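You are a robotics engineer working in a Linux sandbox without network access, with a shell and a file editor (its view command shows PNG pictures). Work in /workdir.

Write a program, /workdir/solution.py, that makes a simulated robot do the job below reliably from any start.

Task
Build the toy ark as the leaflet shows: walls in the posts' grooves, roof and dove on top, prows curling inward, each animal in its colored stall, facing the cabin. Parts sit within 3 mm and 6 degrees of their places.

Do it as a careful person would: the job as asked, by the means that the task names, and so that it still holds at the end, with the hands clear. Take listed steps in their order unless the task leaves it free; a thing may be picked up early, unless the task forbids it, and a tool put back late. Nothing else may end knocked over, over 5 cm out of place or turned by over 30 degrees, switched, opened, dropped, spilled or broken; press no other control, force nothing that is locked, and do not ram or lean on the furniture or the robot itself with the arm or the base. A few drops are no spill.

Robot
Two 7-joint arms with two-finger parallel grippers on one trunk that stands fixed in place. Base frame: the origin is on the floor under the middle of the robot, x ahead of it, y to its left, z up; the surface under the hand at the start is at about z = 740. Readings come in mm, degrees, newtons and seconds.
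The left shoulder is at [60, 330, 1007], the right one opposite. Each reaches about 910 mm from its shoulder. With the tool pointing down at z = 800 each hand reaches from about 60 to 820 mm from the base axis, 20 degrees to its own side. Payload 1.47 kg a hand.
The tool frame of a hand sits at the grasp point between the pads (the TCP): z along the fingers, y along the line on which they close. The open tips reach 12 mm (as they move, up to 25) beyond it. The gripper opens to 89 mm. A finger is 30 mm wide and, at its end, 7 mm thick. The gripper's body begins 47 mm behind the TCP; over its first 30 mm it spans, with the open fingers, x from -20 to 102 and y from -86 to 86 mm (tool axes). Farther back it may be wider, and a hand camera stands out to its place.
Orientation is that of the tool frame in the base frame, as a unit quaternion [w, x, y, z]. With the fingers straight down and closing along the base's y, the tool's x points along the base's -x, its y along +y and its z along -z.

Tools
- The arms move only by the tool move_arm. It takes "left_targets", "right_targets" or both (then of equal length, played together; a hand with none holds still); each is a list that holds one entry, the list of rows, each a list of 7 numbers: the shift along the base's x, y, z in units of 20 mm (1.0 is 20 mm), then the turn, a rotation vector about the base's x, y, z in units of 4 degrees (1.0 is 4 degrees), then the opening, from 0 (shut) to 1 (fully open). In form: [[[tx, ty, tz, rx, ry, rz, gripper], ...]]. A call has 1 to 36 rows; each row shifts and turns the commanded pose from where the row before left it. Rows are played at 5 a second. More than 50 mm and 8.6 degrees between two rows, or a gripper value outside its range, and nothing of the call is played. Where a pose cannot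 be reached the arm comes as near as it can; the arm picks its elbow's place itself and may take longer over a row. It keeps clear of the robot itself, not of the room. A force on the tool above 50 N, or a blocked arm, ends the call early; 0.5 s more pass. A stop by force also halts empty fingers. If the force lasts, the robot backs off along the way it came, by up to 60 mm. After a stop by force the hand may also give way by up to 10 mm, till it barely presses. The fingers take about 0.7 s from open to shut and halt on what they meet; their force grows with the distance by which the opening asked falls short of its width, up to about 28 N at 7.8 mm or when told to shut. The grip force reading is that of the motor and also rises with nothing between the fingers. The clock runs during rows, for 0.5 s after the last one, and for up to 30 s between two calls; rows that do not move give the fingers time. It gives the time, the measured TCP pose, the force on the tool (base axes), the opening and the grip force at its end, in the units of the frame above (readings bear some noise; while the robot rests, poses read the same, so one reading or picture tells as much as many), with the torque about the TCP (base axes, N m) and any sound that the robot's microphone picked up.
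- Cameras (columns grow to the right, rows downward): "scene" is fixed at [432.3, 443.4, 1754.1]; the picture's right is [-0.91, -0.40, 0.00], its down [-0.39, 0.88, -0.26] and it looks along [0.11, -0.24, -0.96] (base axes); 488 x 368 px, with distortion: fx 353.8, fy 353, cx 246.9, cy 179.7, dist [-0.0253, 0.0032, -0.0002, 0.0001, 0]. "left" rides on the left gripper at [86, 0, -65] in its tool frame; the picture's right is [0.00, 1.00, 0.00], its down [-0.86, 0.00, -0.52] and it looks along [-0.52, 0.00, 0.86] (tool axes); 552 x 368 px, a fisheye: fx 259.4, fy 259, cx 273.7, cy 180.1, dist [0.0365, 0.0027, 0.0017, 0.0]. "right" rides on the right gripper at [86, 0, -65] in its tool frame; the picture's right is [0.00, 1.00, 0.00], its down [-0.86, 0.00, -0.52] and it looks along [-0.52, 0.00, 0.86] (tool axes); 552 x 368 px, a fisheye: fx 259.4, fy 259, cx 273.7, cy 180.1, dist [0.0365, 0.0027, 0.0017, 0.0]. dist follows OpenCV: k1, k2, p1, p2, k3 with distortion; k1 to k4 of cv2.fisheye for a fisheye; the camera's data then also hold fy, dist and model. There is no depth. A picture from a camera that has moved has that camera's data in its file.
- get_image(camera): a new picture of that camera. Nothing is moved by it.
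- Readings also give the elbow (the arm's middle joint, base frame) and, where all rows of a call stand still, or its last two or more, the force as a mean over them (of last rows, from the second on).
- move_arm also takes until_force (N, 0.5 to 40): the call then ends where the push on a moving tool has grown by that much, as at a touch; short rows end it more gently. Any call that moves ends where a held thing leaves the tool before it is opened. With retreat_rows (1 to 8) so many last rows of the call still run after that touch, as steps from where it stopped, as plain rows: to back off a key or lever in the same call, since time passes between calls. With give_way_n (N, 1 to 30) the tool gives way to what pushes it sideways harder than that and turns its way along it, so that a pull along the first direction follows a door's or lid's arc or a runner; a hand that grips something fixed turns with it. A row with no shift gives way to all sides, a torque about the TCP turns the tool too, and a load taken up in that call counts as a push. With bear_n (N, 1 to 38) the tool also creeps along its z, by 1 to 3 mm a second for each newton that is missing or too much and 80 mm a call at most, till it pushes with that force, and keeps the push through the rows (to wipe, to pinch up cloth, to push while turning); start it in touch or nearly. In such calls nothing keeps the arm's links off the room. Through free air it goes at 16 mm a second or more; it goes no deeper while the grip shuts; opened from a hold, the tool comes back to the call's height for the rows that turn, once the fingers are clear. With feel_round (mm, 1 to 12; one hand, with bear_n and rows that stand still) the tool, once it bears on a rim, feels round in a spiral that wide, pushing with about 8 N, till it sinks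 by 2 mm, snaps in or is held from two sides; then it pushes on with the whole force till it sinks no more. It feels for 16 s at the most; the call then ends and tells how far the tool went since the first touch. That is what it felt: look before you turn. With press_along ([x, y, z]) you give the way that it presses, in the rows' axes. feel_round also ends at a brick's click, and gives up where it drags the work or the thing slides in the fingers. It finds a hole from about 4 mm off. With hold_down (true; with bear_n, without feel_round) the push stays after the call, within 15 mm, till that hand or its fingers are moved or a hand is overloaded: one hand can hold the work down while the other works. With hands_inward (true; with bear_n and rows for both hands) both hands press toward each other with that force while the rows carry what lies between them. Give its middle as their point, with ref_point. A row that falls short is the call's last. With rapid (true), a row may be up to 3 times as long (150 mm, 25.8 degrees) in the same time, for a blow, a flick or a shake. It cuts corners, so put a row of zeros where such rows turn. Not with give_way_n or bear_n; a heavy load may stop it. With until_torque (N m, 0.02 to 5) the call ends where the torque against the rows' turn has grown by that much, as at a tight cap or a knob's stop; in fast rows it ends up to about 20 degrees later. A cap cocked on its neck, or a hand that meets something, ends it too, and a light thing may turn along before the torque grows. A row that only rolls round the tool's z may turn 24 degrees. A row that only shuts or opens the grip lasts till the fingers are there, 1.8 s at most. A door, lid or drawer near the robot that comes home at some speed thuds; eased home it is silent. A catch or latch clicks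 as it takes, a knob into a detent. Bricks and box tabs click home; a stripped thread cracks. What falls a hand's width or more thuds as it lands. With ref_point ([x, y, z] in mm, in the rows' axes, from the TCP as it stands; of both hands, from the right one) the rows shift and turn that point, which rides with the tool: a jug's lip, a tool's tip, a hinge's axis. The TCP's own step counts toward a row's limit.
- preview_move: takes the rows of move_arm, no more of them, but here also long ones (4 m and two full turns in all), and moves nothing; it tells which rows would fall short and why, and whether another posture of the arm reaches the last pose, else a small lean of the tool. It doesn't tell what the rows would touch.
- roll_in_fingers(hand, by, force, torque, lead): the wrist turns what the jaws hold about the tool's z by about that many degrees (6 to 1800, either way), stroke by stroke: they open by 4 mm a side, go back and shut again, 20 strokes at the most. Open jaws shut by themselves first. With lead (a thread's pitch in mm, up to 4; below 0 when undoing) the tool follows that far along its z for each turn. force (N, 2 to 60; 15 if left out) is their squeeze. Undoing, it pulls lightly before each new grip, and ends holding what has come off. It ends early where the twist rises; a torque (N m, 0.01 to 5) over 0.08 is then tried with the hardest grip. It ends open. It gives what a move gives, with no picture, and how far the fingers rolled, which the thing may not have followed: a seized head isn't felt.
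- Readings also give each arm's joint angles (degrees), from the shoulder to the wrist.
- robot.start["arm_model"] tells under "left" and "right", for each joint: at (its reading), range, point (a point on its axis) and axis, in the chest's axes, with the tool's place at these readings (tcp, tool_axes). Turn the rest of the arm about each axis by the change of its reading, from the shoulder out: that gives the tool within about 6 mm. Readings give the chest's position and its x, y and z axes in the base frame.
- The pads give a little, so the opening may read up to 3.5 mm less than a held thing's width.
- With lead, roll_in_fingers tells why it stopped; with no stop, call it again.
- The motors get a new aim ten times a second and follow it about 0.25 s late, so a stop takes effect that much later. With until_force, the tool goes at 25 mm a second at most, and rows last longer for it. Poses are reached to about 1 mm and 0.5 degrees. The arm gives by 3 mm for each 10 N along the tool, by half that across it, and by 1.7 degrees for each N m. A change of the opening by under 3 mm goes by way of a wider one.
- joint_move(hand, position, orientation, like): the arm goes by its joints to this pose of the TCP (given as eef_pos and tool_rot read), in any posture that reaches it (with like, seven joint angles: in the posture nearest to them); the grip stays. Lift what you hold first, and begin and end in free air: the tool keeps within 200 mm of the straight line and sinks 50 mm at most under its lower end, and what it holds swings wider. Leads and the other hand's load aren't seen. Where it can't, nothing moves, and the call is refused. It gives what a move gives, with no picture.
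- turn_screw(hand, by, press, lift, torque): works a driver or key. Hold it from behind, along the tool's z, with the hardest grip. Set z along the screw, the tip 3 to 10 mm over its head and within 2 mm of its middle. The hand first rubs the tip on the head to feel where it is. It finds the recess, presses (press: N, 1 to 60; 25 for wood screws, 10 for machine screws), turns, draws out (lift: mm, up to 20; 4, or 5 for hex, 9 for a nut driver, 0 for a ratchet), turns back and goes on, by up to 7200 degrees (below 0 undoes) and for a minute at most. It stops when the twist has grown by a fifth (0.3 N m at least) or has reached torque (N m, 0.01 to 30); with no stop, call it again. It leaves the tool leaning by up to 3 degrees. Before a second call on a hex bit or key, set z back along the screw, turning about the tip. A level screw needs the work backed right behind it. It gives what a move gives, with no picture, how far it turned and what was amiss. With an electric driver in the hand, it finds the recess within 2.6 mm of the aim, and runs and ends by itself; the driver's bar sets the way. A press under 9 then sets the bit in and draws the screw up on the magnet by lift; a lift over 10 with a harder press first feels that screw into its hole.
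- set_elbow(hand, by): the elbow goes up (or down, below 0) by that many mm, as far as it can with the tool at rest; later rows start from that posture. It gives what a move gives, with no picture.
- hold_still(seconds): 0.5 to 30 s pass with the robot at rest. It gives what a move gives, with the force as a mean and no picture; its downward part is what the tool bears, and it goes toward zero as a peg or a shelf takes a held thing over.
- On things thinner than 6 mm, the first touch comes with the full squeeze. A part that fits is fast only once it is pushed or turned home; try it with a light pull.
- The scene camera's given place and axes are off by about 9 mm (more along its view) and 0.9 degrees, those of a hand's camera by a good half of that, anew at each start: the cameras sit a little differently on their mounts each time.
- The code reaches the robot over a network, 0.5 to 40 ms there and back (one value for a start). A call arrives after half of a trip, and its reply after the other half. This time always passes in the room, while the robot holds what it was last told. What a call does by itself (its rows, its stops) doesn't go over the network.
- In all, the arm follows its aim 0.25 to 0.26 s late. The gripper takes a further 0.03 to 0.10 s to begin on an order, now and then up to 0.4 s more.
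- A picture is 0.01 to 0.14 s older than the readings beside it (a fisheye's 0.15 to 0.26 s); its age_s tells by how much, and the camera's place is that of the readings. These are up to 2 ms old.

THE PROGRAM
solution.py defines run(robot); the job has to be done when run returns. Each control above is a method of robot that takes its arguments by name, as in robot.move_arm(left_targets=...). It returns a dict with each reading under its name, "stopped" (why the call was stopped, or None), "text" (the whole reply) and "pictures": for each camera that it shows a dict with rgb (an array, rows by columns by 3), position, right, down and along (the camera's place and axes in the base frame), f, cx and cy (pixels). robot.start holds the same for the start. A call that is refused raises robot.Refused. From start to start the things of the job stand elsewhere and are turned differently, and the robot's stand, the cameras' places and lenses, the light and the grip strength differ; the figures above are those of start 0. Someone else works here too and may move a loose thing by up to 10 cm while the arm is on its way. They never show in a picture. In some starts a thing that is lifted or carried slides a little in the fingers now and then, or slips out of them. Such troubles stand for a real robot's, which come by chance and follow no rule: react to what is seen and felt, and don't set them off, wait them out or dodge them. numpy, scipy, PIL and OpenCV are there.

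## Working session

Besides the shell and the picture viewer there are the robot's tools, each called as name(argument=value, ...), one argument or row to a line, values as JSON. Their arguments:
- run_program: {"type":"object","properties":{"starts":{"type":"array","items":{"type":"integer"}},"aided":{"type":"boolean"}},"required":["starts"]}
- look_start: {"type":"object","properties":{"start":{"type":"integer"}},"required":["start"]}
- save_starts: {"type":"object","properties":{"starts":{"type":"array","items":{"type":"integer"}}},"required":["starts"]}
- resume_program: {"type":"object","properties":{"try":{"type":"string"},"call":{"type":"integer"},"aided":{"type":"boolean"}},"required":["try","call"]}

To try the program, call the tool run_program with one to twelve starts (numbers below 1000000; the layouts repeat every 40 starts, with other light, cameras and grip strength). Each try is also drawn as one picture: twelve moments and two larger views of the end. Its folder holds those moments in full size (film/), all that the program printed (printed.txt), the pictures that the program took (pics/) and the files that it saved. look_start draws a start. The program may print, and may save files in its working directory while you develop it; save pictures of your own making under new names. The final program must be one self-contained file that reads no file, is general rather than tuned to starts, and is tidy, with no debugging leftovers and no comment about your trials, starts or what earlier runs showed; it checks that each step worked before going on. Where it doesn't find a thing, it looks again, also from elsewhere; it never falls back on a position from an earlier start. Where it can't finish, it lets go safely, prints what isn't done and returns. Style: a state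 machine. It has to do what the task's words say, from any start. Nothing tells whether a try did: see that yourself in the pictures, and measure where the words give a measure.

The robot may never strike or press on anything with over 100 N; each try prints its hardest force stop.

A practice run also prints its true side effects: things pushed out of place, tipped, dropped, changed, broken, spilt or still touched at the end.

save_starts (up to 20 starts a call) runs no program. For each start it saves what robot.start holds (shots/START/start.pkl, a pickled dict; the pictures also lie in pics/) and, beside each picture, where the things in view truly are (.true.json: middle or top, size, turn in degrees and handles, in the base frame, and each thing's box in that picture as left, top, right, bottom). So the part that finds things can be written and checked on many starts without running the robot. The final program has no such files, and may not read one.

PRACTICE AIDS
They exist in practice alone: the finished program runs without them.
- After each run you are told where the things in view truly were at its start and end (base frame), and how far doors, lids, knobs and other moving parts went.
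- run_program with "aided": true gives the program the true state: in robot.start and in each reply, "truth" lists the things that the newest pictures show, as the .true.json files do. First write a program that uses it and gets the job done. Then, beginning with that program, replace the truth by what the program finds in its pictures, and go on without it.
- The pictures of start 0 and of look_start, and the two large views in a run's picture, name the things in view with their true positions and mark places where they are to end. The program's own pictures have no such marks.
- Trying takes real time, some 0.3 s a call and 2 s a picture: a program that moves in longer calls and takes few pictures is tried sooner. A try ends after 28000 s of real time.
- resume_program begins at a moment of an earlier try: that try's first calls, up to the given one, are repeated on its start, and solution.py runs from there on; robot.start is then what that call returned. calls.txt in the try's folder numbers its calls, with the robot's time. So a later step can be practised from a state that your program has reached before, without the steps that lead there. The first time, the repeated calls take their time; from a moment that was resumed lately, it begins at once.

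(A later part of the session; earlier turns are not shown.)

View /workdir/runs/037_start128/film.png

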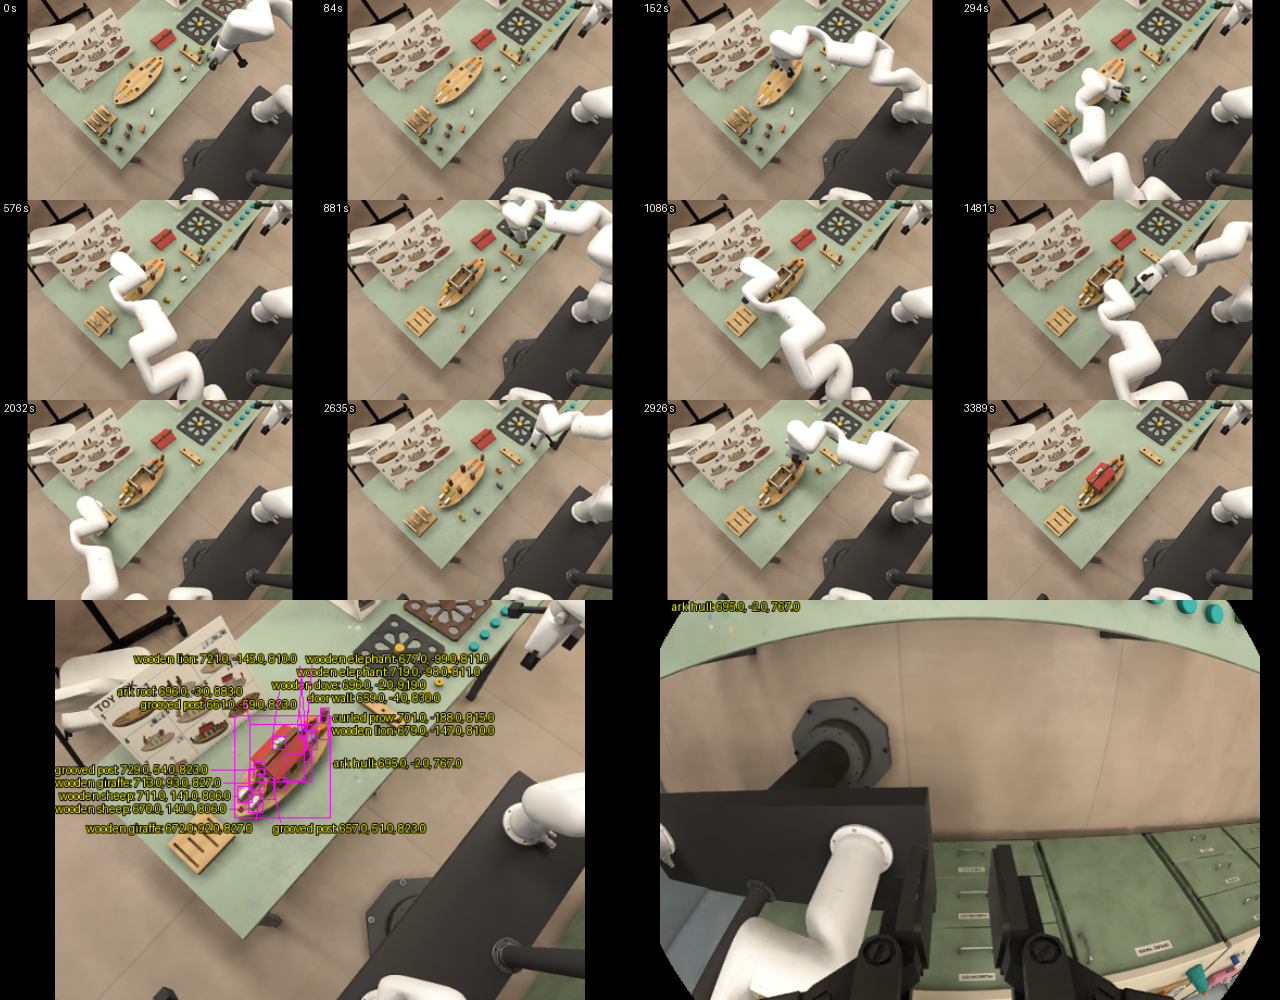

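View /workdir/runs/037_start132/film.png

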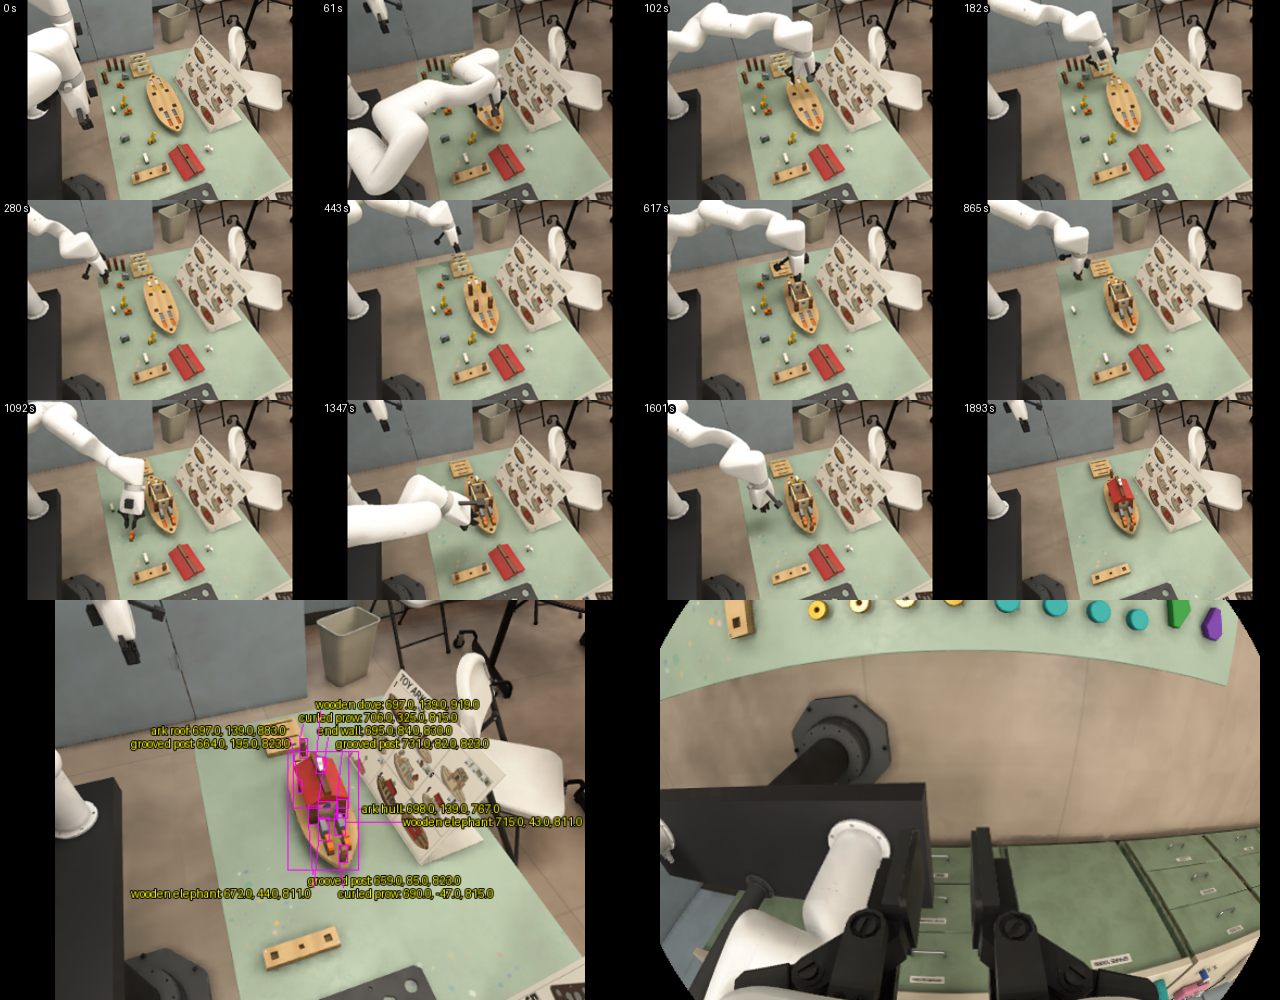

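```bash
cd /workdir; python -c "
import cv2,numpy as np
im=cv2.imread('view/b.png'); h=im.shape[0]//2
cv2.imwrite('view/c.png',cv2.resize(np.hstack([im[:h],im[h:]]),None,fx=.68,fy=.68,interpolation=cv2.INTER_AREA))"
```

```text
(no output)
```

View /workdir/view/c.png

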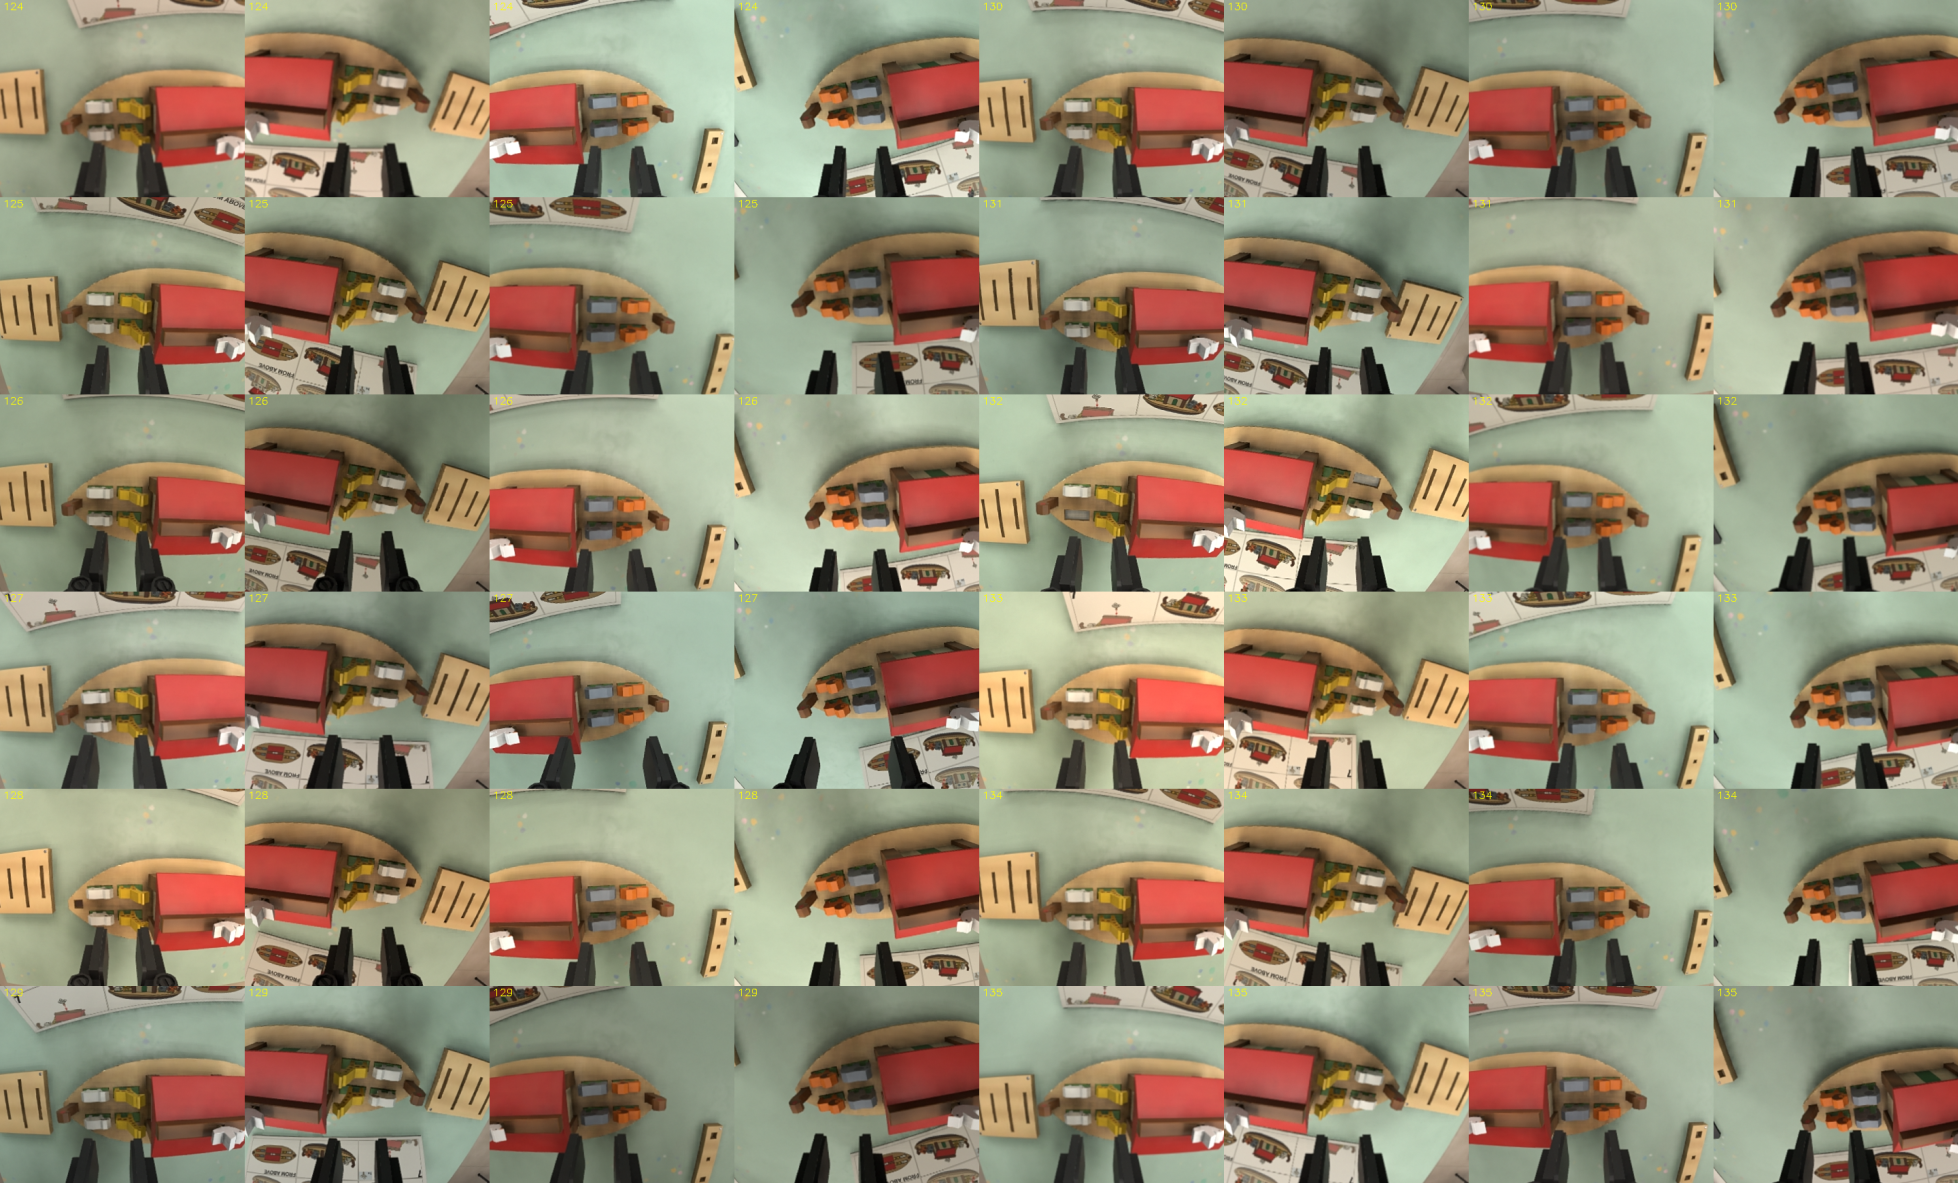

